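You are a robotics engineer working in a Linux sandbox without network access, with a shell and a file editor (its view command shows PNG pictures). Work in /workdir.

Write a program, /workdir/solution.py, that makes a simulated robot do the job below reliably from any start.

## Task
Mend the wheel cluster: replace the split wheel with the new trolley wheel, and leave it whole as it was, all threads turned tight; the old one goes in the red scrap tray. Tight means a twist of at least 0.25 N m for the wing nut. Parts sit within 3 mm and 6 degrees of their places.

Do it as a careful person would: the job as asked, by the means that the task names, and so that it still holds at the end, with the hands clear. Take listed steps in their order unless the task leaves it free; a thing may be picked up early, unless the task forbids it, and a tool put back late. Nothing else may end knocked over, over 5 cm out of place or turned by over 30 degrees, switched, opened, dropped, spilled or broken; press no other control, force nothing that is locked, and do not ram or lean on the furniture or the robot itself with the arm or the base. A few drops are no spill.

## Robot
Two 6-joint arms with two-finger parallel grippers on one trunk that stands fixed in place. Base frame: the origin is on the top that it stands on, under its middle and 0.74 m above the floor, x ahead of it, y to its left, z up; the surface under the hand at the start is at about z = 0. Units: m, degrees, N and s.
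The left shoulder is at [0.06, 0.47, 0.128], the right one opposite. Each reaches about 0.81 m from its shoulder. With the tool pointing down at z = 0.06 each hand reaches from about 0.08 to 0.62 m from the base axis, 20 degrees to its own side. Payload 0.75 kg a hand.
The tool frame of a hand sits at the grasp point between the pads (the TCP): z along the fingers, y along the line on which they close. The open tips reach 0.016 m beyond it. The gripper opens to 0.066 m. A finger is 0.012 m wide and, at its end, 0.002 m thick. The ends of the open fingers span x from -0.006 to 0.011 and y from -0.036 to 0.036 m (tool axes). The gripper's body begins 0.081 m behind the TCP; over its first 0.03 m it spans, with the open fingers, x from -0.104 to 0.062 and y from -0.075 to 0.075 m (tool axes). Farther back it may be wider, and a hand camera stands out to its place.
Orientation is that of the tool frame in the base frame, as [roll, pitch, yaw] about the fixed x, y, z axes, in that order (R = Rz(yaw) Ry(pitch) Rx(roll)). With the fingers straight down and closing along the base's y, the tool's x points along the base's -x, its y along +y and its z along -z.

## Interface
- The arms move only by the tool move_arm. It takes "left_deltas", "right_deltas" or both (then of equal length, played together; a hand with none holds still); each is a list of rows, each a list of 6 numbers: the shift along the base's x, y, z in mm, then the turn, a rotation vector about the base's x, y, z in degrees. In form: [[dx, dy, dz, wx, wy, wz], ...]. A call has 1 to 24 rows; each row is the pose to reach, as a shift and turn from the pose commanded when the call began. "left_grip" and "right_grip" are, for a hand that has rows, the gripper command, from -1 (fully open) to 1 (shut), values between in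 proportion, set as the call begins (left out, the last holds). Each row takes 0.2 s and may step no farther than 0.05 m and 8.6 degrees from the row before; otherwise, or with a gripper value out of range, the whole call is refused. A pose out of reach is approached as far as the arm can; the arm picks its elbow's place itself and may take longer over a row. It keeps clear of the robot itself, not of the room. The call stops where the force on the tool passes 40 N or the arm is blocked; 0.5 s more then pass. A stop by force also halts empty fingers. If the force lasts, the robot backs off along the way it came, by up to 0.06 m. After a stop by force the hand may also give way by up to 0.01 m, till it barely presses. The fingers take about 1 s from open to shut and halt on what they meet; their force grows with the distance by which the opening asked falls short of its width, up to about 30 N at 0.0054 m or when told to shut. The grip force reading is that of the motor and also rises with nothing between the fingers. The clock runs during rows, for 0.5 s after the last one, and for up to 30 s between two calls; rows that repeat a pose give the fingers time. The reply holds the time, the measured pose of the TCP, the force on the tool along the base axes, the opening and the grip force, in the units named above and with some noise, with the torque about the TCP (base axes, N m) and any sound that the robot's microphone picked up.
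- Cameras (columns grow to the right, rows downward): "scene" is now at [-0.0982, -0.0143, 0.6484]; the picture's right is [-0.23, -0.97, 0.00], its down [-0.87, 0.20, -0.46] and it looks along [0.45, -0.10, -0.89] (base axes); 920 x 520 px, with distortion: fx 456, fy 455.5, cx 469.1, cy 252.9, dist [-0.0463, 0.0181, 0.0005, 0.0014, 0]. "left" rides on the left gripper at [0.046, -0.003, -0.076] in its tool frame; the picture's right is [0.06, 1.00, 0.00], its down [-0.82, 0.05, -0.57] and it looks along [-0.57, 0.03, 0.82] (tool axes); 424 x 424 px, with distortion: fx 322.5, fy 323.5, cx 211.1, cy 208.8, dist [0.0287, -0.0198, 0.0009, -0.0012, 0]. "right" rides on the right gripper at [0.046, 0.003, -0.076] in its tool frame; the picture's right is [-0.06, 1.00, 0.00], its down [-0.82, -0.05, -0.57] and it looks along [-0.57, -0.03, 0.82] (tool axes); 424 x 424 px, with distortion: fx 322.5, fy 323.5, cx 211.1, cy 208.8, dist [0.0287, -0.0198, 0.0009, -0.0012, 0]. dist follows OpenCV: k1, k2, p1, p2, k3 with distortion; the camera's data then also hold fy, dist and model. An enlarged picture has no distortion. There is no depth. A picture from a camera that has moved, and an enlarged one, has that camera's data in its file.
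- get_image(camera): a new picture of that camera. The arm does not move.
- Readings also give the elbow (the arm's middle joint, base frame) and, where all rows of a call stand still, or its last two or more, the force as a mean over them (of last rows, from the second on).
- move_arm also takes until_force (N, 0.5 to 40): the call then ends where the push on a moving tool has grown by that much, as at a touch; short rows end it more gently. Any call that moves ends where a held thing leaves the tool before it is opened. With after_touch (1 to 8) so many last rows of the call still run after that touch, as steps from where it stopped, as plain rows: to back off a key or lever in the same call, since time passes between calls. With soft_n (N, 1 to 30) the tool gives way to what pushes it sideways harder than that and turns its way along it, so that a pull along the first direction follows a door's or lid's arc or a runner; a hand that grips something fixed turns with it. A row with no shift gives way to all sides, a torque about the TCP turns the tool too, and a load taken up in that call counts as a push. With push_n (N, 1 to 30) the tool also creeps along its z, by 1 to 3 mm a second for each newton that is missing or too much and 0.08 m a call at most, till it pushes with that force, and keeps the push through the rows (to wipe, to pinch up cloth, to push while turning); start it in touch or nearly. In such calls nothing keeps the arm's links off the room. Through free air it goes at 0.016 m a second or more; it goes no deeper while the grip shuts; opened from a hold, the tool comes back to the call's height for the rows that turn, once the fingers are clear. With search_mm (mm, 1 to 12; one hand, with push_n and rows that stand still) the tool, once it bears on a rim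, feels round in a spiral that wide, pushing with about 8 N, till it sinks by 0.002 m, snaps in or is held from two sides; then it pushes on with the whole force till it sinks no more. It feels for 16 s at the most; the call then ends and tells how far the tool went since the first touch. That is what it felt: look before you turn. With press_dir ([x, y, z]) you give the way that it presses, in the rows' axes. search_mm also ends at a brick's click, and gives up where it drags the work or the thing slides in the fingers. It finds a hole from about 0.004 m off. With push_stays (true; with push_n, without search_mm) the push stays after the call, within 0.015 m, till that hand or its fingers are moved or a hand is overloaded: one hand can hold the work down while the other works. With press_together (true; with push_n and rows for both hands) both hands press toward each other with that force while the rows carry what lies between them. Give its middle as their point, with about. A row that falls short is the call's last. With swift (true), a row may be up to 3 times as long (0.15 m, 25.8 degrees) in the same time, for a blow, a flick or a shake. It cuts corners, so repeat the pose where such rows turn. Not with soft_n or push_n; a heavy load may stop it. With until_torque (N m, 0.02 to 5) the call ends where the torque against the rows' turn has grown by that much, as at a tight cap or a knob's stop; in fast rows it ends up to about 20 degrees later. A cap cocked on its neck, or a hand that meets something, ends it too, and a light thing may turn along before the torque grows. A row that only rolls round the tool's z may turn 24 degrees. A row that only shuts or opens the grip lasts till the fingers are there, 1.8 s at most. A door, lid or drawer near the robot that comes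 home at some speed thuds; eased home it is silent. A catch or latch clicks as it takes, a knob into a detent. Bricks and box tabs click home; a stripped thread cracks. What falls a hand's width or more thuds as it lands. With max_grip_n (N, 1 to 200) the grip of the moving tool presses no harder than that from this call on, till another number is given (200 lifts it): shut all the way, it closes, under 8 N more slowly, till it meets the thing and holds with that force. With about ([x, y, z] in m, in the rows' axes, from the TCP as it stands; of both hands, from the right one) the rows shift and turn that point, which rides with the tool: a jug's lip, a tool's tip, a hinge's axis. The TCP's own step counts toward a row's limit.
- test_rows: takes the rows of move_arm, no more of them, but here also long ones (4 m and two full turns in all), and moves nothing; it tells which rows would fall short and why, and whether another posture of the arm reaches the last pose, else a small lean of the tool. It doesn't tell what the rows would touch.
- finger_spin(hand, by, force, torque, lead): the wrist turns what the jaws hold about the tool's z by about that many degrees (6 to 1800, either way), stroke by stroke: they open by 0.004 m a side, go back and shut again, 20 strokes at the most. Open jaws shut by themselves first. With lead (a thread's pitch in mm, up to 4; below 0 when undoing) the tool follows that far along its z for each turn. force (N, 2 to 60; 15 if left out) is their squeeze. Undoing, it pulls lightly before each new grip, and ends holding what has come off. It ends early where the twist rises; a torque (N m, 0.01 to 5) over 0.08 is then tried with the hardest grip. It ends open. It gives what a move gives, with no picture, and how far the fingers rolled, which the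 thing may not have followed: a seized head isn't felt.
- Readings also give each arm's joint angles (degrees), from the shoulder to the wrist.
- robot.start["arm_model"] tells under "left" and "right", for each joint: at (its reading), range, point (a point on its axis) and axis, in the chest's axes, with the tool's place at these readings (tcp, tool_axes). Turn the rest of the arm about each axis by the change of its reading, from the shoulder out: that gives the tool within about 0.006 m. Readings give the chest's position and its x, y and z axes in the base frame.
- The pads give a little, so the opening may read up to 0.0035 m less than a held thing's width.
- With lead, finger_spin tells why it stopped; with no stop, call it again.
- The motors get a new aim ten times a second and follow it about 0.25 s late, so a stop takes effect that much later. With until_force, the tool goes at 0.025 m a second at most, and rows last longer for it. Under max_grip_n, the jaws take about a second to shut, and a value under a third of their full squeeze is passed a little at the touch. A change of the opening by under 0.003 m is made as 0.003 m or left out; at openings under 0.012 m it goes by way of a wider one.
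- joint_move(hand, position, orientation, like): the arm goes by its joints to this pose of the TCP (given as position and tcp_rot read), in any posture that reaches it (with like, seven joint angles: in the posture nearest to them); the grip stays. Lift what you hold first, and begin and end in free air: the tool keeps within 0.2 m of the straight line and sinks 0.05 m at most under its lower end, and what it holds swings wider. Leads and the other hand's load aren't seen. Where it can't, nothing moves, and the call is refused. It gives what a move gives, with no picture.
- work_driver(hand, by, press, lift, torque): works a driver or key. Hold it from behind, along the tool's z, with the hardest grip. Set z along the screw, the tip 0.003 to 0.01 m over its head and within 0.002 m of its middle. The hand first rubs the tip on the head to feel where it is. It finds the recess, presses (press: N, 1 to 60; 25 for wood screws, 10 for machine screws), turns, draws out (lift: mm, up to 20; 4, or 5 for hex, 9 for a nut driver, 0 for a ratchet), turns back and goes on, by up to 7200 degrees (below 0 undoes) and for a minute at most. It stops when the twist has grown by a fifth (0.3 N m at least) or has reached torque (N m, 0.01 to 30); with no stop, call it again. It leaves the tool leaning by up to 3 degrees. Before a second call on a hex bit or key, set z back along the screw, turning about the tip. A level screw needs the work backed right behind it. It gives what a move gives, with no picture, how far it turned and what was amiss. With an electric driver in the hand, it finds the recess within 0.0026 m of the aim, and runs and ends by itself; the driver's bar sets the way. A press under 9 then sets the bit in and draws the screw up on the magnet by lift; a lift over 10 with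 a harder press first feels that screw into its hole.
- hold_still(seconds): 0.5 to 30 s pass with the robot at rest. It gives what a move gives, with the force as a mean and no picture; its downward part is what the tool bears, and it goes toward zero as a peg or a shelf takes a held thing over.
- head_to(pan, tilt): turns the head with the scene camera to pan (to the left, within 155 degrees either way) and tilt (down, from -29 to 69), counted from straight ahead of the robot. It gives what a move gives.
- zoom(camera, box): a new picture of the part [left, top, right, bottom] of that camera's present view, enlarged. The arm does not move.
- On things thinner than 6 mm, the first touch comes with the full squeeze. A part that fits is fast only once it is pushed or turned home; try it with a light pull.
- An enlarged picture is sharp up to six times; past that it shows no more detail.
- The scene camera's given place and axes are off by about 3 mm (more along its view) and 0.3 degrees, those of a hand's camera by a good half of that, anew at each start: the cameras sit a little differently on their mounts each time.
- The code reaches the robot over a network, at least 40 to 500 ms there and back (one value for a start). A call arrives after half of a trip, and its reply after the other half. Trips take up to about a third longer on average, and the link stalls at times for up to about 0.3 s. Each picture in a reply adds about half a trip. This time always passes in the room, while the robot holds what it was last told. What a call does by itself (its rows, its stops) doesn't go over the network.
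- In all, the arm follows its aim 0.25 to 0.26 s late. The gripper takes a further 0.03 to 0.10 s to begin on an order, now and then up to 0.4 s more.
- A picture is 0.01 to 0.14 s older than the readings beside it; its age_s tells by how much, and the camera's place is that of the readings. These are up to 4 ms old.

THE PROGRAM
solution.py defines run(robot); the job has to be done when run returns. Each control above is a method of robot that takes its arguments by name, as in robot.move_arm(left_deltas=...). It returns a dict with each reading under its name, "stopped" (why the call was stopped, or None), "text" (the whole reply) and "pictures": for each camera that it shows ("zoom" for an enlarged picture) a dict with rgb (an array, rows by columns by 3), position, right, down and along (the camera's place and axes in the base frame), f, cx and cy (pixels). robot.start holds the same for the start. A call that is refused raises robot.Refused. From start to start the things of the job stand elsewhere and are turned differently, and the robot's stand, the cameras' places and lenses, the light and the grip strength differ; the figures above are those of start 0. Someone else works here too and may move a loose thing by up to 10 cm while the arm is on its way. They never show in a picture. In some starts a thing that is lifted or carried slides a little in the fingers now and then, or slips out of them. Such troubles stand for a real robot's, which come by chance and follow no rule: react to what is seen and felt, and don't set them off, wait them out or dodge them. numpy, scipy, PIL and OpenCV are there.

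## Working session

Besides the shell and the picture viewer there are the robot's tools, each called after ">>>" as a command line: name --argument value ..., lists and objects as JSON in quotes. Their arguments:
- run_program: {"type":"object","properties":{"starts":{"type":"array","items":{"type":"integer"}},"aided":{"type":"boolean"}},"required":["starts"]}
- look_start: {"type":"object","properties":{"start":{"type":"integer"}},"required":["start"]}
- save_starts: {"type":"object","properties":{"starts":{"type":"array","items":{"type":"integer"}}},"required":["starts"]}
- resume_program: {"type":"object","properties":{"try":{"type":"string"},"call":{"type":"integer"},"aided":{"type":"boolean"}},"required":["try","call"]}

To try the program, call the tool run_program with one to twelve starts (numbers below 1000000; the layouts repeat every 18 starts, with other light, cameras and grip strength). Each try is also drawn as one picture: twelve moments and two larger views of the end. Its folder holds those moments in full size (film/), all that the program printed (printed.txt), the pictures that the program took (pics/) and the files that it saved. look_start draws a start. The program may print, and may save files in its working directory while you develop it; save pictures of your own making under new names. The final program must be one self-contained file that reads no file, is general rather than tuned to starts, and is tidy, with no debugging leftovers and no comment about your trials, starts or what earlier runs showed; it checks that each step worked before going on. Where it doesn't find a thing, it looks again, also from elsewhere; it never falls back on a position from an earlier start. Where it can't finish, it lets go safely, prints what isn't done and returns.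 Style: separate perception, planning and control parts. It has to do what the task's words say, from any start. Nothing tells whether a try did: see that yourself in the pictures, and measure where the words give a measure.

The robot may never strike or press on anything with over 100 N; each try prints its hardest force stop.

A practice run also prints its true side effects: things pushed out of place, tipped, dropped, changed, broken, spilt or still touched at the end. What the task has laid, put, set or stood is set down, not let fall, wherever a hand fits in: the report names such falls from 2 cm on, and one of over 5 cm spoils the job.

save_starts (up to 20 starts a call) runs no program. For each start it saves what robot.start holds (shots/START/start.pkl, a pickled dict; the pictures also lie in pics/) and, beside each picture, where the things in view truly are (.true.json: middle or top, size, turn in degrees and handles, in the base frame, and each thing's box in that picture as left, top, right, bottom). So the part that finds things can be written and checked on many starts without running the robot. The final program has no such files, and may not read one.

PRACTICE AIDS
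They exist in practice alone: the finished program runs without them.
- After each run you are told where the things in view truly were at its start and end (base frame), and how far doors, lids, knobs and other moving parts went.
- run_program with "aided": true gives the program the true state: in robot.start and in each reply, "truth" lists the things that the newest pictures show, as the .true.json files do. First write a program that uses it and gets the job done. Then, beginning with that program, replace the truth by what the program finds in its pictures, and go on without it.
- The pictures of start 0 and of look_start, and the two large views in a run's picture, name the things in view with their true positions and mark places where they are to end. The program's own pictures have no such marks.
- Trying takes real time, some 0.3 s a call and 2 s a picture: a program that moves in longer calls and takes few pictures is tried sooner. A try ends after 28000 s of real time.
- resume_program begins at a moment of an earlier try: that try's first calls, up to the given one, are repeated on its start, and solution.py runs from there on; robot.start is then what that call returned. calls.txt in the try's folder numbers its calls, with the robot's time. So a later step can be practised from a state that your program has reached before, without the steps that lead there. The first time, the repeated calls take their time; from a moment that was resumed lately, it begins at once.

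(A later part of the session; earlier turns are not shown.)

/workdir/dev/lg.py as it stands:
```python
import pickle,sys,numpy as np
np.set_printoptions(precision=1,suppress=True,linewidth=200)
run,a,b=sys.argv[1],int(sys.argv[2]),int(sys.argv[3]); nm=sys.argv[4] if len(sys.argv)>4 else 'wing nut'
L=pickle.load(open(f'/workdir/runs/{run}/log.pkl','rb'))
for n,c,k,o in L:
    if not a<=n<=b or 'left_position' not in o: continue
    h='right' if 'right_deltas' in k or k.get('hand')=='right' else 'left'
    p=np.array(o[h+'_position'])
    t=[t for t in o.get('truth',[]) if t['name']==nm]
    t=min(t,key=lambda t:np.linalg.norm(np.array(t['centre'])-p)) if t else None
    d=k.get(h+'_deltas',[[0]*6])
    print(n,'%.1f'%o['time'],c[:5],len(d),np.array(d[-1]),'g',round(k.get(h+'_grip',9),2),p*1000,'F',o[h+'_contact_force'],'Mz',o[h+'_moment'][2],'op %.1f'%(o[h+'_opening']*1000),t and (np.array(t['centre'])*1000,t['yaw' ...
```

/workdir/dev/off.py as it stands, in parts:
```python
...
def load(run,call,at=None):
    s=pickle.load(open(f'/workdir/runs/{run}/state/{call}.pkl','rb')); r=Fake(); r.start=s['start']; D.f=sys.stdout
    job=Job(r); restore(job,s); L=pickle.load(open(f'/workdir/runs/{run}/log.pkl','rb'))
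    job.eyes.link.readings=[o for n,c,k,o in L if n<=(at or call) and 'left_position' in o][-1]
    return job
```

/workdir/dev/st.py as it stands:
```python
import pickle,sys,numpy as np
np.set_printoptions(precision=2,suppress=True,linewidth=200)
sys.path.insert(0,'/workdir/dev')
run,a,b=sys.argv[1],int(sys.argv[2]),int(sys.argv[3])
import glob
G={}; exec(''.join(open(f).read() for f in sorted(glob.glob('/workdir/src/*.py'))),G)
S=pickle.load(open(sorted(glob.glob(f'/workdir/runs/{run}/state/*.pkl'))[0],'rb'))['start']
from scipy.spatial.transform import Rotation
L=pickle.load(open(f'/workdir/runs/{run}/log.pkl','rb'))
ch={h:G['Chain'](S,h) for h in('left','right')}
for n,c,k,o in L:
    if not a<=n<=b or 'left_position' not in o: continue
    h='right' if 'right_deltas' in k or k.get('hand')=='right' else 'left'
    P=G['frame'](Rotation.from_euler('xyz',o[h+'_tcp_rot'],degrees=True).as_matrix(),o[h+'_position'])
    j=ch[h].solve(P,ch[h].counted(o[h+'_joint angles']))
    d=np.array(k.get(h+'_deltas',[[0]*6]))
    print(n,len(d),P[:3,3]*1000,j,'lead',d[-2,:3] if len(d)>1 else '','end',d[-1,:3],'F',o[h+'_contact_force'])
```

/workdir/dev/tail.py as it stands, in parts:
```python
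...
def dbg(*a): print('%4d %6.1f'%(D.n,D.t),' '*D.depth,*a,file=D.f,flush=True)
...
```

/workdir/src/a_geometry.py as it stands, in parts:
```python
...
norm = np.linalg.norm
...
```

```bash
cd /workdir; grep -v -E "cluster|locate" runs/022_start220/dbg.txt | awk '$1>=56 && $1<=84' | cut -c1-165; python3 dev/lg.py 022_start220 68 82 | cut -c1-190
```

```text
  56  118.7   turn left wing nut 1 86.9 -> False j6 87.5 M -0.04 open 34.7 z 89.6 F [-0.9  2.9 -0.4] truth-est [-0.3 -0.1 -0. ] yaw -74.0 tilt 0
  58  123.3   shut  -> 35.1
  59  126.0   turn left wing nut 1 86.9 -> False j6 87.6 M -0.04 open 34.7 z 90.2 F [-0.7  0.4 -0.1] truth-est [-0.3 -0.1  0.3] yaw 106.0 tilt 0
  61  129.5   travel left (178.2 64.2 90.3 h-163.9 l0.2) 0.1 -> (178.2 63.7 120.7 h-163.8 l0.4)
  61  129.5  == take off wing nut 1
  61  129.5  unscrew wing nut 1
  63  137.4   travel left (178.5 63.8 90.7 h14.7 l0.0) 0.1 -> (178.9 64.8 121.8 h15.0 l0.1)
  64  137.4   track left wing nut 1 -> (178.4 63.8 70.7 h-163.5 l0.0)truth-est [-0.2 -0.1  0.3] yaw 107.0 tilt 0
  65  139.7   settle (178.4 63.8 115.7 h16.5 l0.0) 0.0 -> [0.4 0.1 0.8]
  68  145.1   settle (178.4 63.8 90.7 h16.5 l0.0) -> [-0.5 -0.2 -0.4]
  69  146.7   shut  -> 35.1
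  70  149.2   turn left wing nut 1 86.8 -> False j6 87.5 M -0.04 open 34.7 z 91.2 F [-1.8  3.3 -1.2] truth-est [-0.2 -0.1 -0.3] yaw -74.0 tilt 0
  72  153.8   shut  -> 35.1
  73  156.3   turn left wing nut 1 86.8 -> False j6 87.2 M -0.03 open 35.1 z 91.7 F [ 0.1 -0.2  3.1] truth-est [-0.2 -0.1  0.1] yaw 106.0 tilt 0
  74  159.0   STOP move_arm stopped in row 10 (left hand): the force on the tool passed its limit at 44 N (the readings are from after the stop); the commanded pose 
  74  159.0   !! slide (178.0 64.4 103.7 h-164.6 l0.1)  Trouble stopped in row 10 (left hand): the force on the tool passed its limit at 44 N (the readings are from 
  74  159.0  == take off wing nut 1
  74  159.0  unscrew wing nut 1
  75  160.5   STOP move_arm stopped in row 3 (left hand): the force on the tool passed its limit at 47 N (the readings are from after the stop); the commanded pose i
  75  160.5   !! back_off  Trouble stopped in row 3 (left hand): the force on the tool passed its limit at 47 N (the readings are from after the stop); the commanded
  75  160.5  == take off wing nut 1
  75  160.5  unscrew wing nut 1
  76  162.0   STOP move_arm stopped in row 3 (left hand): the force on the tool passed its limit at 47 N (the readings are from after the stop); the commanded pose i
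  76  162.0   !! back_off  Trouble stopped in row 3 (left hand): the force on the tool passed its limit at 47 N (the readings are from after the stop); the commanded
  76  162.0  == take off wing nut 1
  76  162.0  unscrew wing nut 1
  77  163.6   STOP move_arm stopped in row 3 (left hand): the force on the tool passed its limit at 53 N (the readings are from after the stop); the commanded pose i
  77  163.6   !! back_off  Trouble stopped in row 3 (left hand): the force on the tool passed its limit at 53 N (the readings are from after the stop); the commanded
  77  163.6  == take off wing nut 1
  77  163.6  unscrew wing nut 1
  78  165.1   STOP move_arm stopped in row 3 (left hand): the force on the tool passed its limit at 47 N (the readings are from after the stop); the commanded pose i
  78  165.1   !! back_off  Trouble stopped in row 3 (left hand): the force on the tool passed its limit at 47 N (the readings are from after the stop); the commanded
  78  165.1  == take off wing nut 1
  78  165.1  unscrew wing nut 1
  79  166.7   STOP move_arm stopped in row 3 (left hand): the force on the tool passed its limit at 49 N (the readings are from after the stop); the commanded pose i
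  79  166.7   !! back_off  Trouble stopped in row 3 (left hand): the force on the tool passed its limit at 49 N (the readings are from after the stop); the commanded
  79  166.7  == take off wing nut 1
  79  166.7  unscrew wing nut 1
  80  168.2   STOP move_arm stopped in row 3 (left hand): the force on the tool passed its limit at 48 N (the readings are from after the stop); the commanded pose i
  80  168.2   !! back_off  Trouble stopped in row 3 (left hand): the force on the tool passed its limit at 48 N (the readings are from after the stop); the commanded
  80  168.2  == take off wing nut 1
  80  168.2  unscrew wing nut 1
  81  169.8   STOP move_arm stopped in row 3 (left hand): the force on the tool passed its limit at 48 N (the readings are from after the stop); the commanded pose i
  81  169.8   !! back_off  Trouble stopped in row 3 (left hand): the force on the tool passed its limit at 48 N (the readings are from after the stop); the commanded
  81  169.8  == take off wing nut 1
  81  169.8  unscrew wing nut 1
  82  171.3   STOP move_arm stopped in row 3 (left hand): the force on the tool passed its limit at 47 N (the readings are from after the stop); the commanded pose i
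  82  171.3   !! back_off  Trouble stopped in row 3 (left hand): the force on the tool passed its limit at 47 N (the readings are from after the stop); the commanded
  83  171.3  track_held left -> hold (0.2 -3.1 23.0 h-0.6 l12.0) (178.3 64.0 70.7 h-163.6 l1.5)truth-est [-0.3 -0.2  1.3] yaw 106.0 tilt 0
  84  182.1  STOP move_arm stopped in row 3 (left hand): the force on the tool passed its limit at 48 N (the readings are from after the stop); the commanded pose is
  84  182.1  !! back_off  Trouble stopped in row 3 (left hand): the force on the tool passed its limit at 48 N (the readings are from after the stop); the commanded 
68 145.1 move_ 4 [ 0.  -0.1  0.4 -0.1 -0.  -0.1] g 9 [176.8  60.1  89.5] F [1.5, -5.1, 0.7] Mz 0.03 op 49.9 (array([180.,  65.,  81.]), 107.0, 0) 
69 146.7 move_ 1 [0. 0. 0. 0. 0. 0.] g 1.0 [176.6  60.8  88.9] F [2.1, -5.2, 0.2] Mz 0.0 op 35.1 (array([180.,  65.,  81.]), 107.0, 0) 
70 149.2 move_ 8 [  0.    0.    0.6  -2.   11.1 179.2] g 9 [174.8  60.3  89.6] F [-1.8, 3.3, -1.2] Mz -0.04 op 34.7 (array([180.,  65.,  81.]), -74.0, 0) 
71 152.7 move_ 13 [   0.     0.     0.     2.   -11.1 -179.9] g -0.52 [175.9  60.3  90. ] F [-0.8, 3.0, -0.8] Mz 0.02 op 49.9 (array([180.,  65.,  81.]), -74.0, 0) 
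72 153.8 move_ 1 [0. 0. 0. 0. 0. 0.] g 1.0 [175.9  60.5  89.7] F [-1.1, 4.4, -0.2] Mz 0.03 op 35.1 (array([180.,  65.,  81.]), -74.0, 0) 
73 156.3 move_ 9 [  0.    0.    0.6  -2.   11.1 179.9] g 9 [175.9  60.6  90.1] F [0.1, -0.2, 3.1] Mz -0.03 op 35.1 (array([180.,  65.,  82.]), 106.0, 0) 
74 159.0 move_ 11 [-0.7  1.  11.6  0.1 -0.  -0.6] g 9 [175.9  60.6  90.1] F [0.1, 0.4, -0.7] Mz -0.01 op 34.7 (array([180.,  65.,  82.]), 106.0, 0) stopped in row 10 (left hand): the force o
75 160.5 move_ 3 [ 0.  0. 30.  0.  0.  0.] g 9 [175.9  60.5  89.9] F [1.0, -5.3, 4.8] Mz 0.03 op 35.1 (array([180.,  65.,  82.]), 106.0, 0) stopped in row 3 (left hand): the force on the too
76 162.0 move_ 3 [ 0.  0. 30.  0.  0.  0.] g 9 [175.9  60.5  90.1] F [1.4, -6.2, 8.0] Mz 0.02 op 35.5 (array([180.,  65.,  82.]), 106.0, 0) stopped in row 3 (left hand): the force on the too
77 163.6 move_ 3 [ 0.  0. 30.  0.  0.  0.] g 9 [175.9  60.5  90.5] F [1.3, -5.5, 6.3] Mz -0.01 op 35.5 (array([180.,  65.,  82.]), 106.0, 0) stopped in row 3 (left hand): the force on the to
78 165.1 move_ 3 [ 0.  0. 30.  0.  0.  0.] g 9 [175.7  60.3  90.9] F [1.0, -7.3, 9.1] Mz -0.02 op 35.5 (array([180.,  65.,  82.]), 106.0, 0) stopped in row 3 (left hand): the force on the to
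79 166.7 move_ 3 [ 0.  0. 30.  0.  0.  0.] g 9 [175.8  60.1  91.2] F [0.3, 0.8, -0.2] Mz 0.01 op 35.5 (array([180.,  65.,  82.]), 106.0, 0) stopped in row 3 (left hand): the force on the too
80 168.2 move_ 3 [ 0.  0. 30.  0.  0.  0.] g 9 [175.9  59.8  91.7] F [2.4, -7.1, 6.6] Mz 0.02 op 35.1 (array([180.,  65.,  82.]), 106.0, 0) stopped in row 3 (left hand): the force on the too
81 169.8 move_ 3 [ 0.  0. 30.  0.  0.  0.] g 9 [176.   59.5  92. ] F [0.5, -3.7, 0.3] Mz 0.0 op 35.1 (array([180.,  65.,  82.]), 106.0, 0) stopped in row 3 (left hand): the force on the tool
82 171.3 move_ 3 [ 0.  0. 30.  0.  0.  0.] g 9 [176.2  59.3  92.4] F [1.0, -4.6, 2.6] Mz 0.0 op 34.7 (array([180.,  65.,  82.]), 106.0, 0) stopped in row 3 (left hand): the force on the tool
```

```bash
cd /workdir; grep -h -E "DROP" runs/022_*/dbg.txt | cut -c1-150; grep -B5 -A1 "left the tool" runs/022_start222/dbg.txt | cut -c1-170
```

```text
 236  558.2  DROP wing nut 3 (232.3 59.4 97.2 h26.9 l0.4) open 0.0 [([0.237, 0.058, 0.093], -63.0, 0)]
 320  772.0  DROP split wheel (176.4 -29.2 63.0 h176.3 l0.6) open 0.0 [([0.182, -0.029, 0.026], -94.0, 0)]
 401  955.2  DROP star plate (242.1 278.3 45.8 h0.2 l0.3) open 0.0 [([0.233, 0.278, 0.011], -89.0, 0)]
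 452 1066.6  DROP wing nut 1 (127.7 113.5 74.9 h5.7 l0.7) open 0.0 [([0.091, 0.125, 0.01], 134.0, 0)]
  88  195.2  DROP wing nut 1 (156.1 86.2 90.3 h11.4 l1.1) open 0.0 [([0.163, 0.094, 0.022], 4.0, 0)]
  95  236.2  DROP wing nut 1 (154.9 111.1 91.8 h9.8 l1.1) open 0.0 [([0.145, 0.19, 0.01], 65.0, 0)]
 185  483.0  DROP wing nut 2 (269.8 149.4 88.5 h35.1 l0.9) open 0.0 [([0.224, 0.235, 0.01], 93.0, 0)]
  90  182.3  DROP wing nut 1 (122.9 119.6 59.4 h4.1 l0.6) open 0.0 [([0.09, 0.055, 0.008], -76.0, 90)]
 366  773.5  DROP new wheel (156.7 -80.2 43.0 h-1.8 l0.3) open 0.0 [([0.157, -0.082, 0.014], 61.0, 0)]
 416  878.6  DROP star plate (211.6 278.8 47.4 h15.3 l1.6) open 0.0 [([0.199, 0.273, 0.011], -74.0, 0)]
 493 1033.6  DROP wing nut 1 (107.2 57.6 60.4 h100.0 l0.8) open 0.0 [([0.108, 0.053, 0.01], 9.0, 0)]
 172  368.1  DROP wing nut 2 (316.1 173.2 43.5 h-73.8 l0.2) open 0.0 [([0.309, 0.171, 0.01], 143.0, 78)]
 243  567.0  DROP wing nut 3 (288.4 34.0 89.7 h42.1 l0.6) open 0.0 [([0.37, 0.058, 0.007], 54.0, 122)]
 339  846.7  DROP star plate (236.5 97.4 88.0 h2.8 l0.6) open 0.0 [([0.186, 0.131, 0.028], -79.0, 15)]
 399 1007.7  DROP split wheel (208.7 -30.8 73.3 h169.1 l0.5) open 0.0 [([0.21, -0.029, 0.026], -91.0, 0)]
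 645 1525.4  DROP wing nut 2 (324.3 168.1 74.7 h40.6 l0.8) open 0.0 [([0.352, 0.228, 0.01], -171.0, 0)]
  95  205.4  DROP wing nut 1 (109.3 131.7 44.6 h2.0 l0.3) open 0.0 [([0.104, 0.134, 0.01], -87.0, 0)]
 179  406.5  DROP wing nut 2 (324.3 157.2 77.1 h38.1 l0.6) open 0.0 [([0.318, 0.158, 0.022], -55.0, 0)]
 294  665.3  DROP wing nut 3 (283.8 19.7 91.1 h16.1 l1.2) open 0.0 [([0.304, 0.033, 0.02], -5.0, 90)]
 474 1181.2   settle (203.0 267.7 23.7 h145.1 l0.0) -> [-0.5 -0.1  0.2]
 475 1182.5   shut  -> 24.5
 476 1185.5   slide (203.0 267.3 35.6 h145.1 l0.1)  -> True [ 0.5  0.2 -0.5] F [-0.8 -0.9 -1.4]
 477 1185.5  locate 0.95 220 (200.0 269.1 12.6 h24.9 l0.6)
 477 1185.5  track_held left -> hold (3.3 0.2 23.5 h120.3 l0.5) (200.0 269.1 12.6 h24.9 l0.6)truth-est [-0.5 -0.7 -0.1] yaw -65.0 tilt 0
 478 1188.9  STOP move_arm stopped in row 7 (left hand): the held thing left the tool; the commanded pose is now the measured one 
 478 1188.9  !! travel left (237.8 57.2 85.5 h120.4 l0.5) Trouble stopped in row 7 (left hand): the held thing left the tool; the commanded pose is now the measured one
 479 1190.5  find star plate
```

```bash
cd /workdir; grep -v -E "cluster|travel" runs/022_start216/dbg.txt | awk '$1>=452 && $1<=492' | cut -c1-150; python3 - <<'E'
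import pickle,numpy as np
for r,a,b in(('216',450,500),('219',490,540)):
  L=pickle.load(open(f'/workdir/runs/022_start{r}/log.pkl','rb')); last=None
  for n,c,k,o in L:
    t=sorted([tuple(np.round(t['centre'],3).tolist())+(t['tilt'],) for t in o.get('truth',[]) if t['name']=='wing nut'])
    if t!=last and a<n<b: last=t; print(n,c,t)
E
```

```text
 452 1066.6  DROP wing nut 1 (127.7 113.5 74.9 h5.7 l0.7) open 0.0 [([0.091, 0.125, 0.01], 134.0, 0)]
 453 1068.2  find wing nut 1
 458 1077.2   locate 0.98 95 (86.3 126.0 -2.6 h44.0 l0.1)
 458 1077.2   examine wing nut 1
 465 1098.2    locate 1.00 129 (86.5 127.2 0.1 h43.9 l0.6)
 465 1098.2    locate 1.00 127 (86.5 127.3 0.2 h44.0 l0.3)
 465 1098.2   -> (86.5 127.2 0.1 h43.9 l0.0)truth-est [-0.4 -1.6 -0.1] yaw 134.0 tilt 0
 465 1098.2  == tighten wing nut 1
 465 1098.2  pick left wing nut 1
 467 1107.7   locate 1.00 61 (86.5 127.9 -0.8 h44.1 l0.2)
 467 1107.7   track left wing nut 1 -> (86.5 127.9 -0.8 h44.1 l0.0)truth-est [-0.3 -2.3  0.8] yaw 134.0 tilt 0
 469 1112.4   settle (87.9 129.3 44.2 h-135.9 l0.0) 0.0 -> [ 0.4 -0.7  0.6]
 471 1116.4   settle (87.9 129.3 19.2 h-135.9 l0.0) -> [0.3 0.5 0.3]
 472 1117.7   shut  -> 34.7
 473 1120.7   slide (88.1 128.8 31.0 h-135.8 l0.1)  -> True [-0.1  1.4 -0.5] F [ 1.3 -8.3 -0.7]
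 474 1120.7  locate 0.99 68 (87.5 126.6 11.9 h44.2 l0.6)
 474 1120.7  track_held left -> hold (1.0 -0.0 19.7 h-179.8 l0.6) (87.5 126.6 11.9 h44.2 l0.6)truth-est [-0.4 -2.1  1.1] yaw 134.0 tilt 0
 476 1125.4  locate 0.96 64 (175.9 66.0 91.7 h59.4 l0.6)
 476 1125.4  track_held left -> hold (1.3 0.1 19.0 h-180.0 l0.4) (175.9 66.0 91.7 h59.4 l0.6)truth-est [ 0.2 -0.3  1.3] yaw 149.0 tilt 0
 476 1125.4  put left (175.2 65.6 73.0 h-180.0 l0.0) (175.8 66.7 92.0 h-120.6 l0.4)
 478 1129.4   settle (175.8 66.7 99.0 h-120.6 l0.4) 0.0 -> [-0.4  0.6 -1.1]
 479 1129.4   locate 1.00 66 (175.7 65.1 80.7 h59.2 l0.9)
 479 1129.4   track_held left -> hold (1.2 0.0 19.3 h-179.8 l0.9) (175.7 65.1 80.7 h59.2 l0.9)truth-est [-0.5 -0.7  1.3] yaw 149.0 tilt 1
 483 1136.5   settle (175.8 66.4 99.3 h-120.6 l0.9) 0.0 -> [-0.3 -0.1 -0.4]
 484 1139.0   slide (175.8 66.4 92.3 h-120.6 l0.9)  0.0 -> True [-0.1  0.4 -0. ] F [1.  1.2 0.5]
 487 1142.5   locate 0.36 19 (175.8 83.4 73.0 h135.6 l1.0)
 487 1142.5   !! track left wing nut 1 Lost it is not where it was
 487 1142.5  find wing nut 1
 492 1152.0   locate 0.98 100 (201.9 133.5 12.7 h-24.7 l85.8)
 492 1152.0   examine wing nut 1
451 move_arm [(0.091, 0.125, 0.01, 0), (0.374, 0.24, 0.01, 0), (0.427, 0.328, 0.01, 0)]
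472 move_arm [(0.092, 0.125, 0.01, 0), (0.374, 0.24, 0.01, 0), (0.427, 0.328, 0.01, 0)]
473 move_arm [(0.092, 0.124, 0.023, 0), (0.374, 0.24, 0.01, 0), (0.427, 0.328, 0.01, 0)]
475 move_arm [(0.181, 0.065, 0.103, 0), (0.374, 0.24, 0.01, 0), (0.427, 0.328, 0.01, 0)]
477 move_arm [(0.18, 0.066, 0.092, 1), (0.374, 0.24, 0.01, 0), (0.427, 0.328, 0.01, 0)]
478 move_arm [(0.18, 0.064, 0.092, 1), (0.374, 0.24, 0.01, 0), (0.427, 0.328, 0.01, 0)]
480 move_arm [(0.181, 0.064, 0.092, 1), (0.374, 0.24, 0.01, 0), (0.427, 0.328, 0.01, 0)]
481 move_arm [(0.18, 0.064, 0.092, 1), (0.374, 0.24, 0.01, 0), (0.427, 0.328, 0.01, 0)]
482 move_arm [(0.179, 0.065, 0.091, 1), (0.374, 0.24, 0.01, 0), (0.427, 0.328, 0.01, 0)]
483 move_arm [(0.18, 0.064, 0.092, 1), (0.374, 0.24, 0.01, 0), (0.427, 0.328, 0.01, 0)]
484 move_arm [(0.18, 0.063, 0.085, 1), (0.374, 0.24, 0.01, 0), (0.427, 0.328, 0.01, 0)]
485 move_arm [(0.211, 0.14, 0.02, 90), (0.374, 0.24, 0.01, 0), (0.427, 0.328, 0.01, 0)]
491 move_arm [(0.09, 0.206, 0.01, 0), (0.1, 0.136, 0.01, 0), (0.108, 0.053, 0.01, 0)]
524 move_arm [(0.09, 0.206, 0.01, 0), (0.1, 0.136, 0.01, 0), (0.108, 0.052, 0.01, 0)]
525 move_arm [(0.09, 0.206, 0.01, 0), (0.1, 0.136, 0.01, 0), (0.109, 0.054, 0.022, 1)]
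527 move_arm [(0.09, 0.206, 0.01, 0), (0.1, 0.136, 0.01, 0), (0.182, 0.067, 0.099, 1)]
529 move_arm [(0.09, 0.206, 0.01, 0), (0.1, 0.136, 0.01, 0), (0.18, 0.067, 0.09, 0)]
530 move_arm [(0.09, 0.206, 0.01, 0), (0.1, 0.136, 0.01, 0), (0.178, 0.065, 0.091, 0)]
532 move_arm [(0.09, 0.206, 0.01, 0), (0.1, 0.136, 0.01, 0), (0.179, 0.065, 0.091, 0)]
533 move_arm [(0.09, 0.206, 0.01, 0), (0.1, 0.136, 0.01, 0), (0.183, 0.065, 0.085, 0)]
534 move_arm [(0.09, 0.206, 0.01, 0), (0.1, 0.136, 0.01, 0), (0.192, 0.064, 0.078, 58)]
535 move_arm [(0.09, 0.206, 0.01, 0), (0.1, 0.136, 0.01, 0), (0.232, 0.011, 0.022, 0)]
```

```bash
cd /workdir; cat > dev/land.py <<'E'
import pickle,re,glob,sys,numpy as np
from collections import Counter
C=Counter()
for run in sorted(sum((glob.glob(f'/workdir/runs/{p}*') for p in sys.argv[1:]),[])):
    L={n:o for n,c,k,o in pickle.load(open(run+'/log.pkl','rb'))}
    st=[t['centre'] for t in L[min(L)]['truth'] if t['name']=='trolley wheel' and t['centre'][2]>.03]+[t['centre'] for t in L[min(L)]['truth'] if t['name']=='split wheel']
    st=np.array(st)[:,:2]; input_=False
    for l in open(run+'/dbg.txt'):
        if ' put ' in l: input_=' 73.0 ' in l.split(')')[0]
        if input_ and ' slide ' in l:
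            n=int(l.split()[0]); input_=False; r=[]
            for m in (n-1,n,n+1):
                ts=[t for t in L[m]['truth'] if t['name']=='wing nut' and t['centre'][2]>.079]
                if not ts: r.append('fell'); continue
                t=max(ts,key=lambda t:t['centre'][2]); d=np.array(t['centre'][:2])-st; d=d[np.argmin(np.linalg.norm(d,axis=1))]
                r.append('%.1f/%d/%d'%(np.linalg.norm(d)*1000,round(t['centre'][2]*1000),t['tilt']))
            C[tuple(r[1:])+('STOP' if '!!' in l else '',)]+=1
for k,v in sorted(C.items()): print(v,k)
E
python3 dev/land.py 017 020 021 022; grep -v -E "travel" runs/022_start219/dbg.txt | awk '$1>=526 && $1<=536' | cut -c1-150; python3 dev/st.py 022_start219 527 535
```

```text
24 ('0.0/83/0', '0.0/83/0', '')
3 ('0.0/83/0', '0.0/83/0', 'STOP')
1 ('0.0/83/2', '0.0/83/0', '')
14 ('0.0/84/1', '0.0/83/0', '')
1 ('0.0/84/2', '0.0/83/0', '')
1 ('0.0/84/3', '0.0/83/0', '')
4 ('0.0/85/1', '0.0/83/0', '')
1 ('0.0/85/2', '0.0/83/0', '')
2 ('0.0/86/1', '0.0/83/0', '')
1 ('0.0/87/1', '0.0/83/0', '')
1 ('1.0/83/4', '0.0/83/0', '')
10 ('1.0/85/1', '0.0/83/0', '')
1 ('1.0/85/2', '0.0/83/0', '')
2 ('1.4/85/1', '0.0/83/0', '')
1 ('1.4/85/2', '0.0/83/0', '')
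1 ('1.4/92/31', '6.7/86/5', '')
1 ('2.0/85/1', 'fell', '')
1 ('2.2/85/1', '0.0/83/0', '')
1 ('2.2/85/1', '3.2/84/8', '')
1 ('2.2/85/1', '3.2/85/8', '')
1 ('2.2/85/1', '4.1/84/10', '')
1 ('2.2/85/1', '4.5/84/10', '')
1 ('2.2/85/1', '4.5/85/8', '')
1 ('2.2/85/2', '0.0/83/0', '')
1 ('3.0/85/0', 'fell', '')
 526 1107.4  locate 0.98 52 (107.9 58.1 11.5 h99.5 l0.7)
 526 1107.4  track_held left -> hold (4.0 0.2 18.9 h89.9 l0.7) (107.9 58.1 11.5 h99.5 l0.7)truth-est [ 1.1 -0.3  0.5] yaw 9.0 tilt 1
 528 1111.6  cluster 0.74 296 [-0.5 -0.7  2.1] [-0.2, -0.84, -0.02]
 528 1111.6  locate 0.94 50 (183.1 71.0 87.9 h115.1 l0.9)
 528 1111.6  track_held left -> hold (4.2 0.2 18.5 h90.1 l0.9) (183.1 71.0 87.9 h115.1 l0.9)truth-est [-1.3  0.   1.1] yaw 25.0 tilt 1
 528 1111.6  put left (179.9 68.9 73.0 h-179.9 l0.0) (184.0 70.7 91.4 h-154.9 l0.9)
 530 1115.2   settle (184.0 70.7 98.4 h-154.9 l0.9) 0.0 -> [ 0.6 -0.4  0.3]
 531 1115.2   cluster 0.80 308 [0.5 0.4 0. ] [0.09, -0.19, 0.02]
 531 1115.2   locate 0.95 53 (179.1 68.9 79.9 h115.1 l0.4)
 531 1115.2   track_held left -> hold (4.3 0.2 18.5 h90.0 l0.6) (179.1 68.9 79.9 h115.1 l0.4)truth-est [-1.2 -0.1  1.1] yaw 25.0 tilt 0
 532 1117.0   settle (184.0 70.7 98.4 h-154.9 l0.6) 0.0 -> [-0.1 -0.3  0.2]
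 533 1119.2   slide (184.0 70.7 91.4 h-154.9 l0.6)  0.0 -> True [-4.1 -0.4 -0.9] F [ 3.3 -4.3  6.1]
 536 1122.5   cluster 0.79 403 [-0.   0.2 -1.4] [0.29, 0.4, 0.03]
 536 1122.5   locate 0.24 11 (197.7 87.9 75.0 h88.2 l0.1)
 536 1122.5   !! track left wing nut 1 Lost it is not where it was
527 15 [181.1  67.2 108.4] [71.33 14.33 94.42  4.35 70.07 98.57] lead [77.43 15.78 72.62] end [71.86 15.62 78.01] F [0.8, 0.2, -0.9]
529 5 [178.9  67.   99.4] [71.88 14.47 96.02  3.85 67.75 99.47] lead [ -7.24   0.14 -19.45] end [-1.46 -0.46 -9.23] F [-1.0, 0.1, -2.4]
530 4 [177.3  65.7 100.1] [72.19 14.51 95.81  3.72 67.82 99.64] lead [-6.42 -3.87 -5.01] end [-0.3  -0.5   0.31] F [-1.4, 2.4, -1.9]
532 4 [178.1  65.9  99.9] [ 72.28  14.82  95.36   3.25  68.42 100.  ] lead [-4.61 -2.28 -5.81] end [ 0.34  0.28 -0.15] F [-1.8, 3.4, -3.5]
533 8 [182.3  65.9  94.1] [71.67 15.23 95.96  3.45 67.12 99.47] lead [  4.36   2.99 -16.54] end [ 0.27 -0.37 -6.92] F [3.3, -4.3, 6.1]
534 1 [180.6  64.8  94.2] [71.95 15.25 95.9   3.42 67.04 99.76] lead  end [0. 0. 0.] F [2.4, -4.9, 0.9]
535 8 [178.8  65.7 126.6] [72.13 13.14 92.46  3.32 72.68 99.98] lead [-5.32 -2.31 43.26] end [ 1.01  0.61 33.44] F [0.1, 0.1, -1.5]
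```

```bash
cd /workdir; grep -v -E "cluster|travel|locate|==" runs/022_start219/dbg.txt | awk '$1>=90 && $1<=160' | cut -c1-140; echo; grep -v -E "cluster|travel|locate|==|settle" runs/022_start222/dbg.txt | awk '$1>=243 && $1<=325' | cut -c1-150
```

```text
  90  182.3  DROP wing nut 1 (122.9 119.6 59.4 h4.1 l0.6) open 0.0 [([0.09, 0.055, 0.008], -76.0, 90)]
  91  183.6  find wing nut 1
  96  191.5   examine wing nut 1
 104  211.1   -> (100.1 60.6 7.4 h89.6 l85.5)truth-est [-0.4  0.2 -0.2] yaw -76.0 tilt 90
 104  211.1  pick left wing nut 1
 107  227.6   track left wing nut 1 -> (100.4 61.5 5.1 h95.9 l87.6)truth-est [-0.7 -0.5  2.5] yaw -76.0 tilt 90
 108  229.9   settle (88.6 58.7 41.9 h-165.7 l10.0) 0.0 -> [ 0.2 -0.7 -0.6]
 112  236.2   settle (88.6 58.7 16.9 h-165.7 l10.0) -> [ 0.   0.6 -0.9]
 114  239.0   !! shut  Trouble the fingers shut to 0 mm
 114  239.0  pick left wing nut 1
 116  241.5   !! track left wing nut 1 Lost it is not where it was
 116  241.5  find wing nut 1
 121  250.3   examine wing nut 1
 129  272.1   -> (108.5 61.3 -0.5 h100.0 l0.0)truth-est [0.4 0.4 0.5] yaw 10.0 tilt 0
 129  272.1  unscrew wing nut 2
 132  286.1   track left wing nut 2 -> (269.7 121.3 65.0 h0.3 l0.0)truth-est [ 0.1 -0.2  0. ] yaw -90.0 tilt 0
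 134  289.4   settle (269.7 121.3 110.0 h-179.7 l0.0) 0.0 -> [ 0.3  0.3 -0.6]
 137  294.3   settle (269.7 121.3 85.0 h-179.7 l0.0) -> [-0.6  0.2 -0.2]
 138  295.5   shut  -> 35.2
 139  296.5   turn left wing nut 2 90.5 -> False j6 90.7 M -0.07 open 35.0 z 84.5 F [ 0.8  0.2 -0.1] truth-est [ 0.1 -0.2 -0.1] yaw -60.0 ti
 141  299.7  unscrew wing nut 2
 144  307.4   track left wing nut 2 -> (270.0 121.3 65.1 h29.9 l0.0)truth-est [-0.2 -0.2 -0.1] yaw -60.0 tilt 0
 145  309.2   settle (270.0 121.3 110.1 h29.9 l0.0) 0.0 -> [ 0.2 -0.9  0.5]
 148  314.2   settle (270.0 121.3 85.1 h29.9 l0.0) -> [ 0.5 -0.3  0.4]
 149  315.7   shut  -> 35.5
 150  318.1   turn left wing nut 2 90.6 -> False j6 91.0 M -0.04 open 35.0 z 84.4 F [-2.6  4.3 -5.9] truth-est [-0.2 -0.2  0.3] yaw 120.0 ti
 152  321.8  unscrew wing nut 2
 155  329.4   track left wing nut 2 -> (270.0 121.3 65.7 h-149.6 l0.0)truth-est [-0.2 -0.2  0.3] yaw 120.0 tilt 0
 156  331.4   settle (270.0 121.3 110.7 h30.4 l0.0) 0.0 -> [ 0.3 -0.2 -0.1]
 159  336.4   settle (270.0 121.3 85.7 h30.4 l0.0) -> [ 0.4 -0.4  0.3]
 160  337.6   shut  -> 35.0

 243  567.0  DROP wing nut 3 (288.4 34.0 89.7 h42.1 l0.6) open 0.0 [([0.37, 0.058, 0.007], 54.0, 122)]
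 244  568.6  find wing nut 3
 249  577.2   examine wing nut 3
 256  598.5   -> (373.6 48.3 12.3 h140.9 l60.5)truth-est [-0.2  0.2 -0.4] yaw 54.0 tilt 122
 256  598.5  pick left wing nut 3
 258  608.9   track left wing nut 3 -> (373.3 47.9 10.8 h143.8 l60.1)truth-est [0.  0.6 1.2] yaw 54.0 tilt 122
 263  618.9   shut  -> 36.4
 264  622.0   slide (361.0 56.6 29.0 h-36.1 l0.0)  -> True [-0.2  0.6  1.8] F [ 4.7 -5.7 -0.1]
 265  622.0  track_held left -> hold (14.9 -0.0 5.3 h-179.7 l59.6) (373.4 47.2 22.0 h143.5 l59.5)truth-est [-0.   1.4  0.1] yaw 54.0 tilt 121
 267  640.9  track_held left -> hold (14.9 -0.0 5.4 h-179.7 l59.8) (399.1 340.1 63.1 h10.2 l74.8)truth-est [0.1 0.1 1.3] yaw 100.0 tilt 76
 267  640.9  put left (400.0 340.0 0.0 h0.0 l0.0) (393.4 339.0 21.9 h8.4 l45.2)
 273  654.6   slide (393.4 339.0 21.9 h8.4 l45.2) -> True [-0.4 -0.9 -0.2] F [-0.9 -0.4 -0.7]
 276  658.5   !! track left wing nut 3 Lost it is not where it was
 276  658.5  find wing nut 3
 281  668.2   examine wing nut 3
 287  686.6   -> (392.9 339.7 11.6 h-169.6 l60.7)truth-est [-0.7 -0.5  0.3] yaw 100.0 tilt 122
 287  686.6  pick left wing nut 3
 290  703.5   track left wing nut 3 -> (393.4 339.3 10.2 h-170.5 l62.8)truth-est [-0.9 -0.1  1.3] yaw 100.0 tilt 122
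 296  714.8   shut  -> 36.4
 297  717.8   slide (375.4 336.5 26.3 h9.7 l40.0)  -> True [-0.1  0.4  0.8] F [ 1.1 -2.3 -0.7]
 298  717.8  track_held left -> hold (11.7 0.2 13.6 h5.3 l75.7) (392.9 338.8 22.5 h-166.5 l64.2)truth-est [-0.4  0.2 -0.2] yaw 100.0 tilt 122
 301  744.5  track_held left -> hold (11.8 0.3 13.5 h10.4 l75.9) (447.6 330.8 51.2 h110.5 l30.7)truth-est [ 0.2 -1.3  1.2] yaw -156.0 tilt 36
 301  744.5  put left (450.0 330.0 0.0 h0.0 l0.0) (449.4 331.3 21.8 h115.0 l45.9)
 306  756.3   slide (449.4 331.3 21.8 h115.0 l45.9) -> True [0.9 0.2 1. ] F [-2.9 -2.5 -0.2]
 309  760.1   track left wing nut 3 -> (445.0 337.6 0.1 h112.1 l29.1)truth-est [ 0.7 -1.4  1.1] yaw -156.0 tilt 0
 309  760.1  pick left wing nut 3
 312  769.8   !! track left wing nut 3 Lost it is not where it was
 312  769.8  find wing nut 3
 316  777.0   examine wing nut 3
 322  795.6   -> (448.0 331.7 -1.1 h114.5 l0.0)truth-est [-0.4  0.1  1.1] yaw -156.0 tilt 0
 322  795.6  pick left star plate
 325  807.5   track left star plate -> (236.2 60.3 62.0 h0.2 l0.0)truth-est [0.1 0.  0.5] yaw -90.0 tilt 0
```

```bash
cd /workdir; ls; wc -l src/*; cat tools/build.py; cat tools/ed.py
```

```text
bak
dev
pics
runs
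shots
solution.py
src
start0
tools
view
  130 src/a_geometry.py
  165 src/b_parts.py
  252 src/c_perception.py
  159 src/c_world.py
  124 src/d_arm_model.py
  229 src/e_planning.py
  274 src/f_control.py
  513 src/g_job.py
 1846 total
import glob,sys
src=''.join(open(f).read() for f in sorted(glob.glob('/workdir/src/*.py')))
if len(sys.argv)>1 and sys.argv[1]=='final': out=src
else: out=src+'\n\n'+open('/workdir/dev/tail.py').read()+''.join('\n'+open(f'/workdir/dev/{a}.py').read() if not '=' in a else '\n'+a+'\n' for a in sys.argv[1:])
compile(out,'s','exec'); open('/workdir/solution.py','w').write(out); print(len(src.split('\n')),'lines')
def sub(f,a,b,n=1):
    p='/workdir/'+(f if '/' in f else 'src/'+f.removesuffix('.py')+'.py'); s=open(p).read()
    assert s.count(a)==n,(f,s.count(a),a[:70]); open(p,'w').write(s.replace(a,b))
def cut(f,a,b,new):
    """replace from the start of a up to (not including) b"""
    p='/workdir/'+(f if '/' in f else 'src/'+f.removesuffix('.py')+'.py'); s=open(p).read()
    assert s.count(a)==1,(f,s.count(a),a); i=s.index(a); j=s.index(b,i+1) if b else len(s); open(p,'w').write(s[:i]+new+s[j:])
```

```bash
cd /workdir; cat src/f_control.py
```

```text
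# ========================================================================= control

class Link:
    """The robot's controls, with the latest readings kept at hand."""

    def __init__(self, robot):
        self.robot, self.readings = robot, robot.start

    def call(self, control, **arguments):
        try:
            reply = getattr(self.robot, control)(**arguments)
        except self.robot.Refused as refusal:
            raise Trouble(f"{control} was refused: {refusal}") from refusal
        if "left_position" in reply:
            self.readings = reply
        return reply

    def picture(self, camera, box=None):
        if box is None:
            return Picture(self.call("get_image", camera=camera)["pictures"][camera])
        return Picture(self.call("zoom", camera=camera, box=[int(v) for v in box])["pictures"]["zoom"])


class Arm:
    """Moves one hand to true poses, leading each joint by its sag and its friction."""

    STIFFNESS = np.array([2.2, 1.45, 2.9, 0.4, 1.9, 0.2])      # N m per degree
    SAG = np.array([2.7, 0.58])                                # degrees per metre of lever

    def __init__(self, link, hand):
        self.link, self.hand, self.side = link, hand, 1 if hand == "left" else -1
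        start = link.robot.start
        self.chain = Chain(start, hand)
        self.calibration = Calibration(self.chain, inv(self.read_pose) @ Picture(start["pictures"][hand]).pose)
        self.aim = self.read_pose           # the commanded pose
        self.adrift = True                  # the commanded pose is only roughly known
        self.bias = np.zeros(6)
        self.friction = np.array([0.11, 1.06, 0.42, 0.05, 0.15, 0.11])       # degrees of lead
        self.failures = []                  # poses that it did not get to
        self._joints = None, None

    # ---- state

    def reading(self, name):
        return np.array(self.link.readings[f"{self.hand}_{name}"])

    @property
    def read_pose(self):
        rotation = Rotation.from_euler("xyz", self.reading("tcp_rot"), degrees=True)
        return frame(rotation.as_matrix(), self.reading("position"))

    @property
    def joints(self):
        if self._joints[0] is not self.link.readings:
            rough = self.chain.counted(self.reading("joint angles"))
            self._joints = self.link.readings, self.chain.solve(self.read_pose, rough)
        return self._joints[1]

    @property
    def tool(self):
        return self.calibration.tool(self.joints)

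    @property
    def opening(self):
        return float(self.reading("opening"))

    @property
    def twist(self):
        return float(self.reading("moment")[2])

    def look(self):
        """A picture from the hand's camera, placed by the calibration."""
        picture = self.link.picture(self.hand)
        picture.pose = self.tool @ self.calibration.mount
        return picture

    def fingers(self):
        return moved(finger_shape(self.opening), self.tool)

    def joints_for(self, goal):
        joints = self.joints.copy()
        swing = wrap(bearing(self.tool[:3, 3] - self.chain.shoulder) - bearing(goal[:3, 3] - self.chain.shoulder))
        joints[[0, 5]] += swing, swing + wrap(heading(goal) - heading(self.tool))
        joints = self.chain.solve(goal, joints, self.calibration.tool)
        joints[5] = wrap(joints[5])
        return joints

    def path(self, poses):
        """The joints for one pose after another, or None if one is out of reach."""
        path = [self.joints]
        for pose in poses:
            path.append(self.chain.solve(pose, path[-1], self.calibration.tool))
            beyond = (path[-1] < self.chain.limits[:, 0] + 1) | (path[-1] > self.chain.limits[:, 1] - 1)
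            if beyond.any() or apart(pose, self.calibration.tool(path[-1]))[0] > MM:
                return None
        return path[1:]

    # ---- commands

    def holding_aim(self, joints):
        """The joint command under which the arm rests at these joints."""
        sag = np.zeros(6)
        sag[1:3] = self.SAG * self.chain.levers(joints)
        return joints - sag + self.bias

    def anchor(self):
        """Give an absolute command, so that the commanded pose is known. In free air only."""
        aim = self.chain.pose(self.holding_aim(self.joints))
        angles = Rotation.from_matrix(aim[:3, :3]).as_euler("xyz", degrees=True)
        self.link.call("joint_move", hand=self.hand, position=aim[:3, 3].tolist(),
                       orientation=angles.tolist(), like=self.reading("joint angles").tolist())
        self.aim, self.adrift = aim, False

    def send(self, rows, opening=None, **options):
        """One call of move_arm. Returns why the arm was stopped, or None."""
        if opening is not None:
            options[f"{self.hand}_grip"] = float(np.clip(1 - 2 * opening / FULL_OPENING, -1, 1))
        options[f"{self.hand}_deltas"] = np.array(rows, float).tolist()
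        stopped = self.link.call("move_arm", **options)["stopped"]
        if stopped:
            self.aim, self.adrift = self.chain.pose(self.holding_aim(self.joints)), True
        return stopped

    def play(self, aims, opening=None):
        """Send commanded poses as rows, in as many rows and calls as it takes."""
        fine = []
        for before, aim in zip([self.aim] + aims, aims):
            distance, angle = apart(aim, before)
            count = int(max(distance / 0.045, angle / 8.3)) + 1
            fine += [between(before, aim, (i + 1) / count) for i in range(count)]
        while fine:
            rows = [gap(aim, self.aim) * np.repeat([1 / MM, 180 / np.pi], 3) for aim in fine[:24]]
            rows = list(itertools.takewhile(lambda row: norm(row[3:]) < 170, rows))
            stopped = self.send(rows, opening)
            if stopped:
                raise Trouble(stopped)
            self.aim, fine = fine[len(rows) - 1], fine[len(rows):]

    def follow(self, poses, opening=None, press=0.0, free=True):
        """Pass through true poses and end pressing down with so many newtons.

        free: the hand meets nothing, so that its lag tells of the joints' sag and friction.
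        """
        path, before, lead, aims = self.path(poses), self.joints, np.zeros(6), []
        if path is None:
            raise Trouble(f"the {self.hand} arm does not reach")
        for joints in path:
            lead = np.clip(lead + (joints - before) / 0.05, -1, 1)
            aims.append(self.holding_aim(joints) + lead * self.friction)
            before = joints
        push = self.chain.jacobian(before)[2] * -press / self.STIFFNESS
        aims += [aims[-1] + push] * 2 + [self.holding_aim(before) + push]
        self.play([self.chain.pose(aim) for aim in aims], opening)
        if free:
            error = np.clip(self.joints - before, -0.6, 0.6) * (np.abs(lead) == 1)
            self.bias -= 0.3 * error
            self.friction = np.maximum(self.friction - 0.18 * lead * error, 0.03)

    def move(self, goal, pace=0.02, **options):
        self.follow(straight(self.tool, goal, pace), **options)

    def settle(self, goal, within=0.5 * MM):
        """Move, and correct until the tool is that near; with each try, a little more is let pass."""
        for slack in np.linspace(1, 2, 11):
            error = gap(goal, self.tool)
            if max(norm(error[:2]), abs(error[2]) - 0.3 * MM) < slack * within and apart(goal, self.tool)[1] < 1:
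                return
            self.move(goal, 0.006)
        if apart(goal, self.tool)[0] > 2 * within + MM:
            raise Trouble(f"the {self.hand} hand does not settle at its goal")

    def slide(self, goal, forces=(0,), slack=5 * MM):
        """Take what is held up or down to goal, a little at a time. Returns whether it got there.

        Where it lags by more than slack, the forces are tried one after another.
        """
        sense = np.sign(goal[2, 3] - self.tool[2, 3])
        while True:
            way = sense * (goal[2, 3] - self.tool[2, 3])
            left = way - 0.010 if way > 0.013 else 0
            step = raised(goal, -sense * left)
            for force in forces:
                self.move(step, (3 if left else 1.5) * MM, press=-sense * force, free=False)
                if sense * (step[2, 3] - self.tool[2, 3]) < (5 * MM if left else slack):
                    break
            else:
                return False
            if not left:
                return True

    def grip(self, opening):
        self.play([self.aim], opening)
        return self.opening

    def back_off(self):
        """Lift the hand clear after a stop, and make its commanded pose known again."""
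        self.play([raised(self.aim, height) for height in (0.01, 0.02, 0.03)])
        self.anchor()

    def roll(self, angle, rise=0.0, wait=0, opening=None, **options):
        """Turn the last joint alone to an angle, after so many rows. Returns why it stopped."""
        turn = angle + self.bias[5] - self.chain.solve(self.aim, self.joints)[5]
        count = int(abs(turn) / 22.5) + 1
        shares = np.r_[np.zeros(wait), np.arange(1, count + 1) / count]
        rows = [[0, 0, rise * share / MM, *(-self.aim[:3, 2] * turn * share)] for share in shares]
        stopped = self.send(rows, opening, **options)
        if not stopped:
            self.aim = raised(self.aim, rise) @ level(yaw=-turn)
        return stopped


Held = namedtuple("Held", "thing hold grip width")      # hold: the thing's pose in the tool's frame


class Hands:
    """Both arms: one at a time is out over the table while the other rests at the side."""

    def __init__(self, link, world):
        self.world, self.arms = world, [Arm(link, "left"), Arm(link, "right")]
        self.out, self.held = None, None

    def rest_pose(self, arm):
        """Out of the head's view; with a load, low over the table."""
        if self.held:
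            return pointing_down((0.30, arm.side * 0.42, 0.07), heading(arm.tool))
        return pointing_down((0.27, arm.side * 0.46, 0.29), 180)

    def clear_view(self):
        for arm in self.arms:
            arm.anchor()
            arm.move(self.rest_pose(arm), 0.035)

    def rest(self):
        if self.out:
            self.travel(self.out, self.rest_pose(self.out))
        if not self.held:
            self.out = None

    def travel(self, arm, goal, opening=FULL_OPENING):
        """Go over everything to goal, or to the lowest pose above it that has room to spare."""
        if self.out is not arm:
            self.rest()
        self.out = arm
        if arm.adrift:
            arm.back_off()
        if self.held:
            thing, hold, grip, _ = self.held
            arm.follow(plan_route(arm, self.world.relief(thing), goal, grip.width, load_points(thing.kind, hold)))
            self.check_hold()
        else:
            arm.follow(plan_route(arm, self.world.relief(), goal, opening, hand_points(0)[0]), opening)

    def shut(self, grip):
        """Close the fingers on a part."""
        width = self.out.grip(0)
        if abs(width - grip.width) > 3.5 * MM:
            self.out.grip(grip.opening)
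            raise Trouble(f"the fingers shut to {width / MM:.0f} mm")

    def check_hold(self):
        """Note where the held thing is now; raises Lost if it has left the fingers."""
        thing, hold, _, width = self.held
        thing.pose = self.out.tool @ hold
        if self.out.opening < 0.6 * width:
            self.held = None
            raise Lost("it slipped out of the fingers")

    def let_go(self, grip):
        """Open the fingers and rise clear."""
        self.held = None
        self.out.grip(grip.opening)
        self.travel(self.out, self.out.tool, grip.opening)
```

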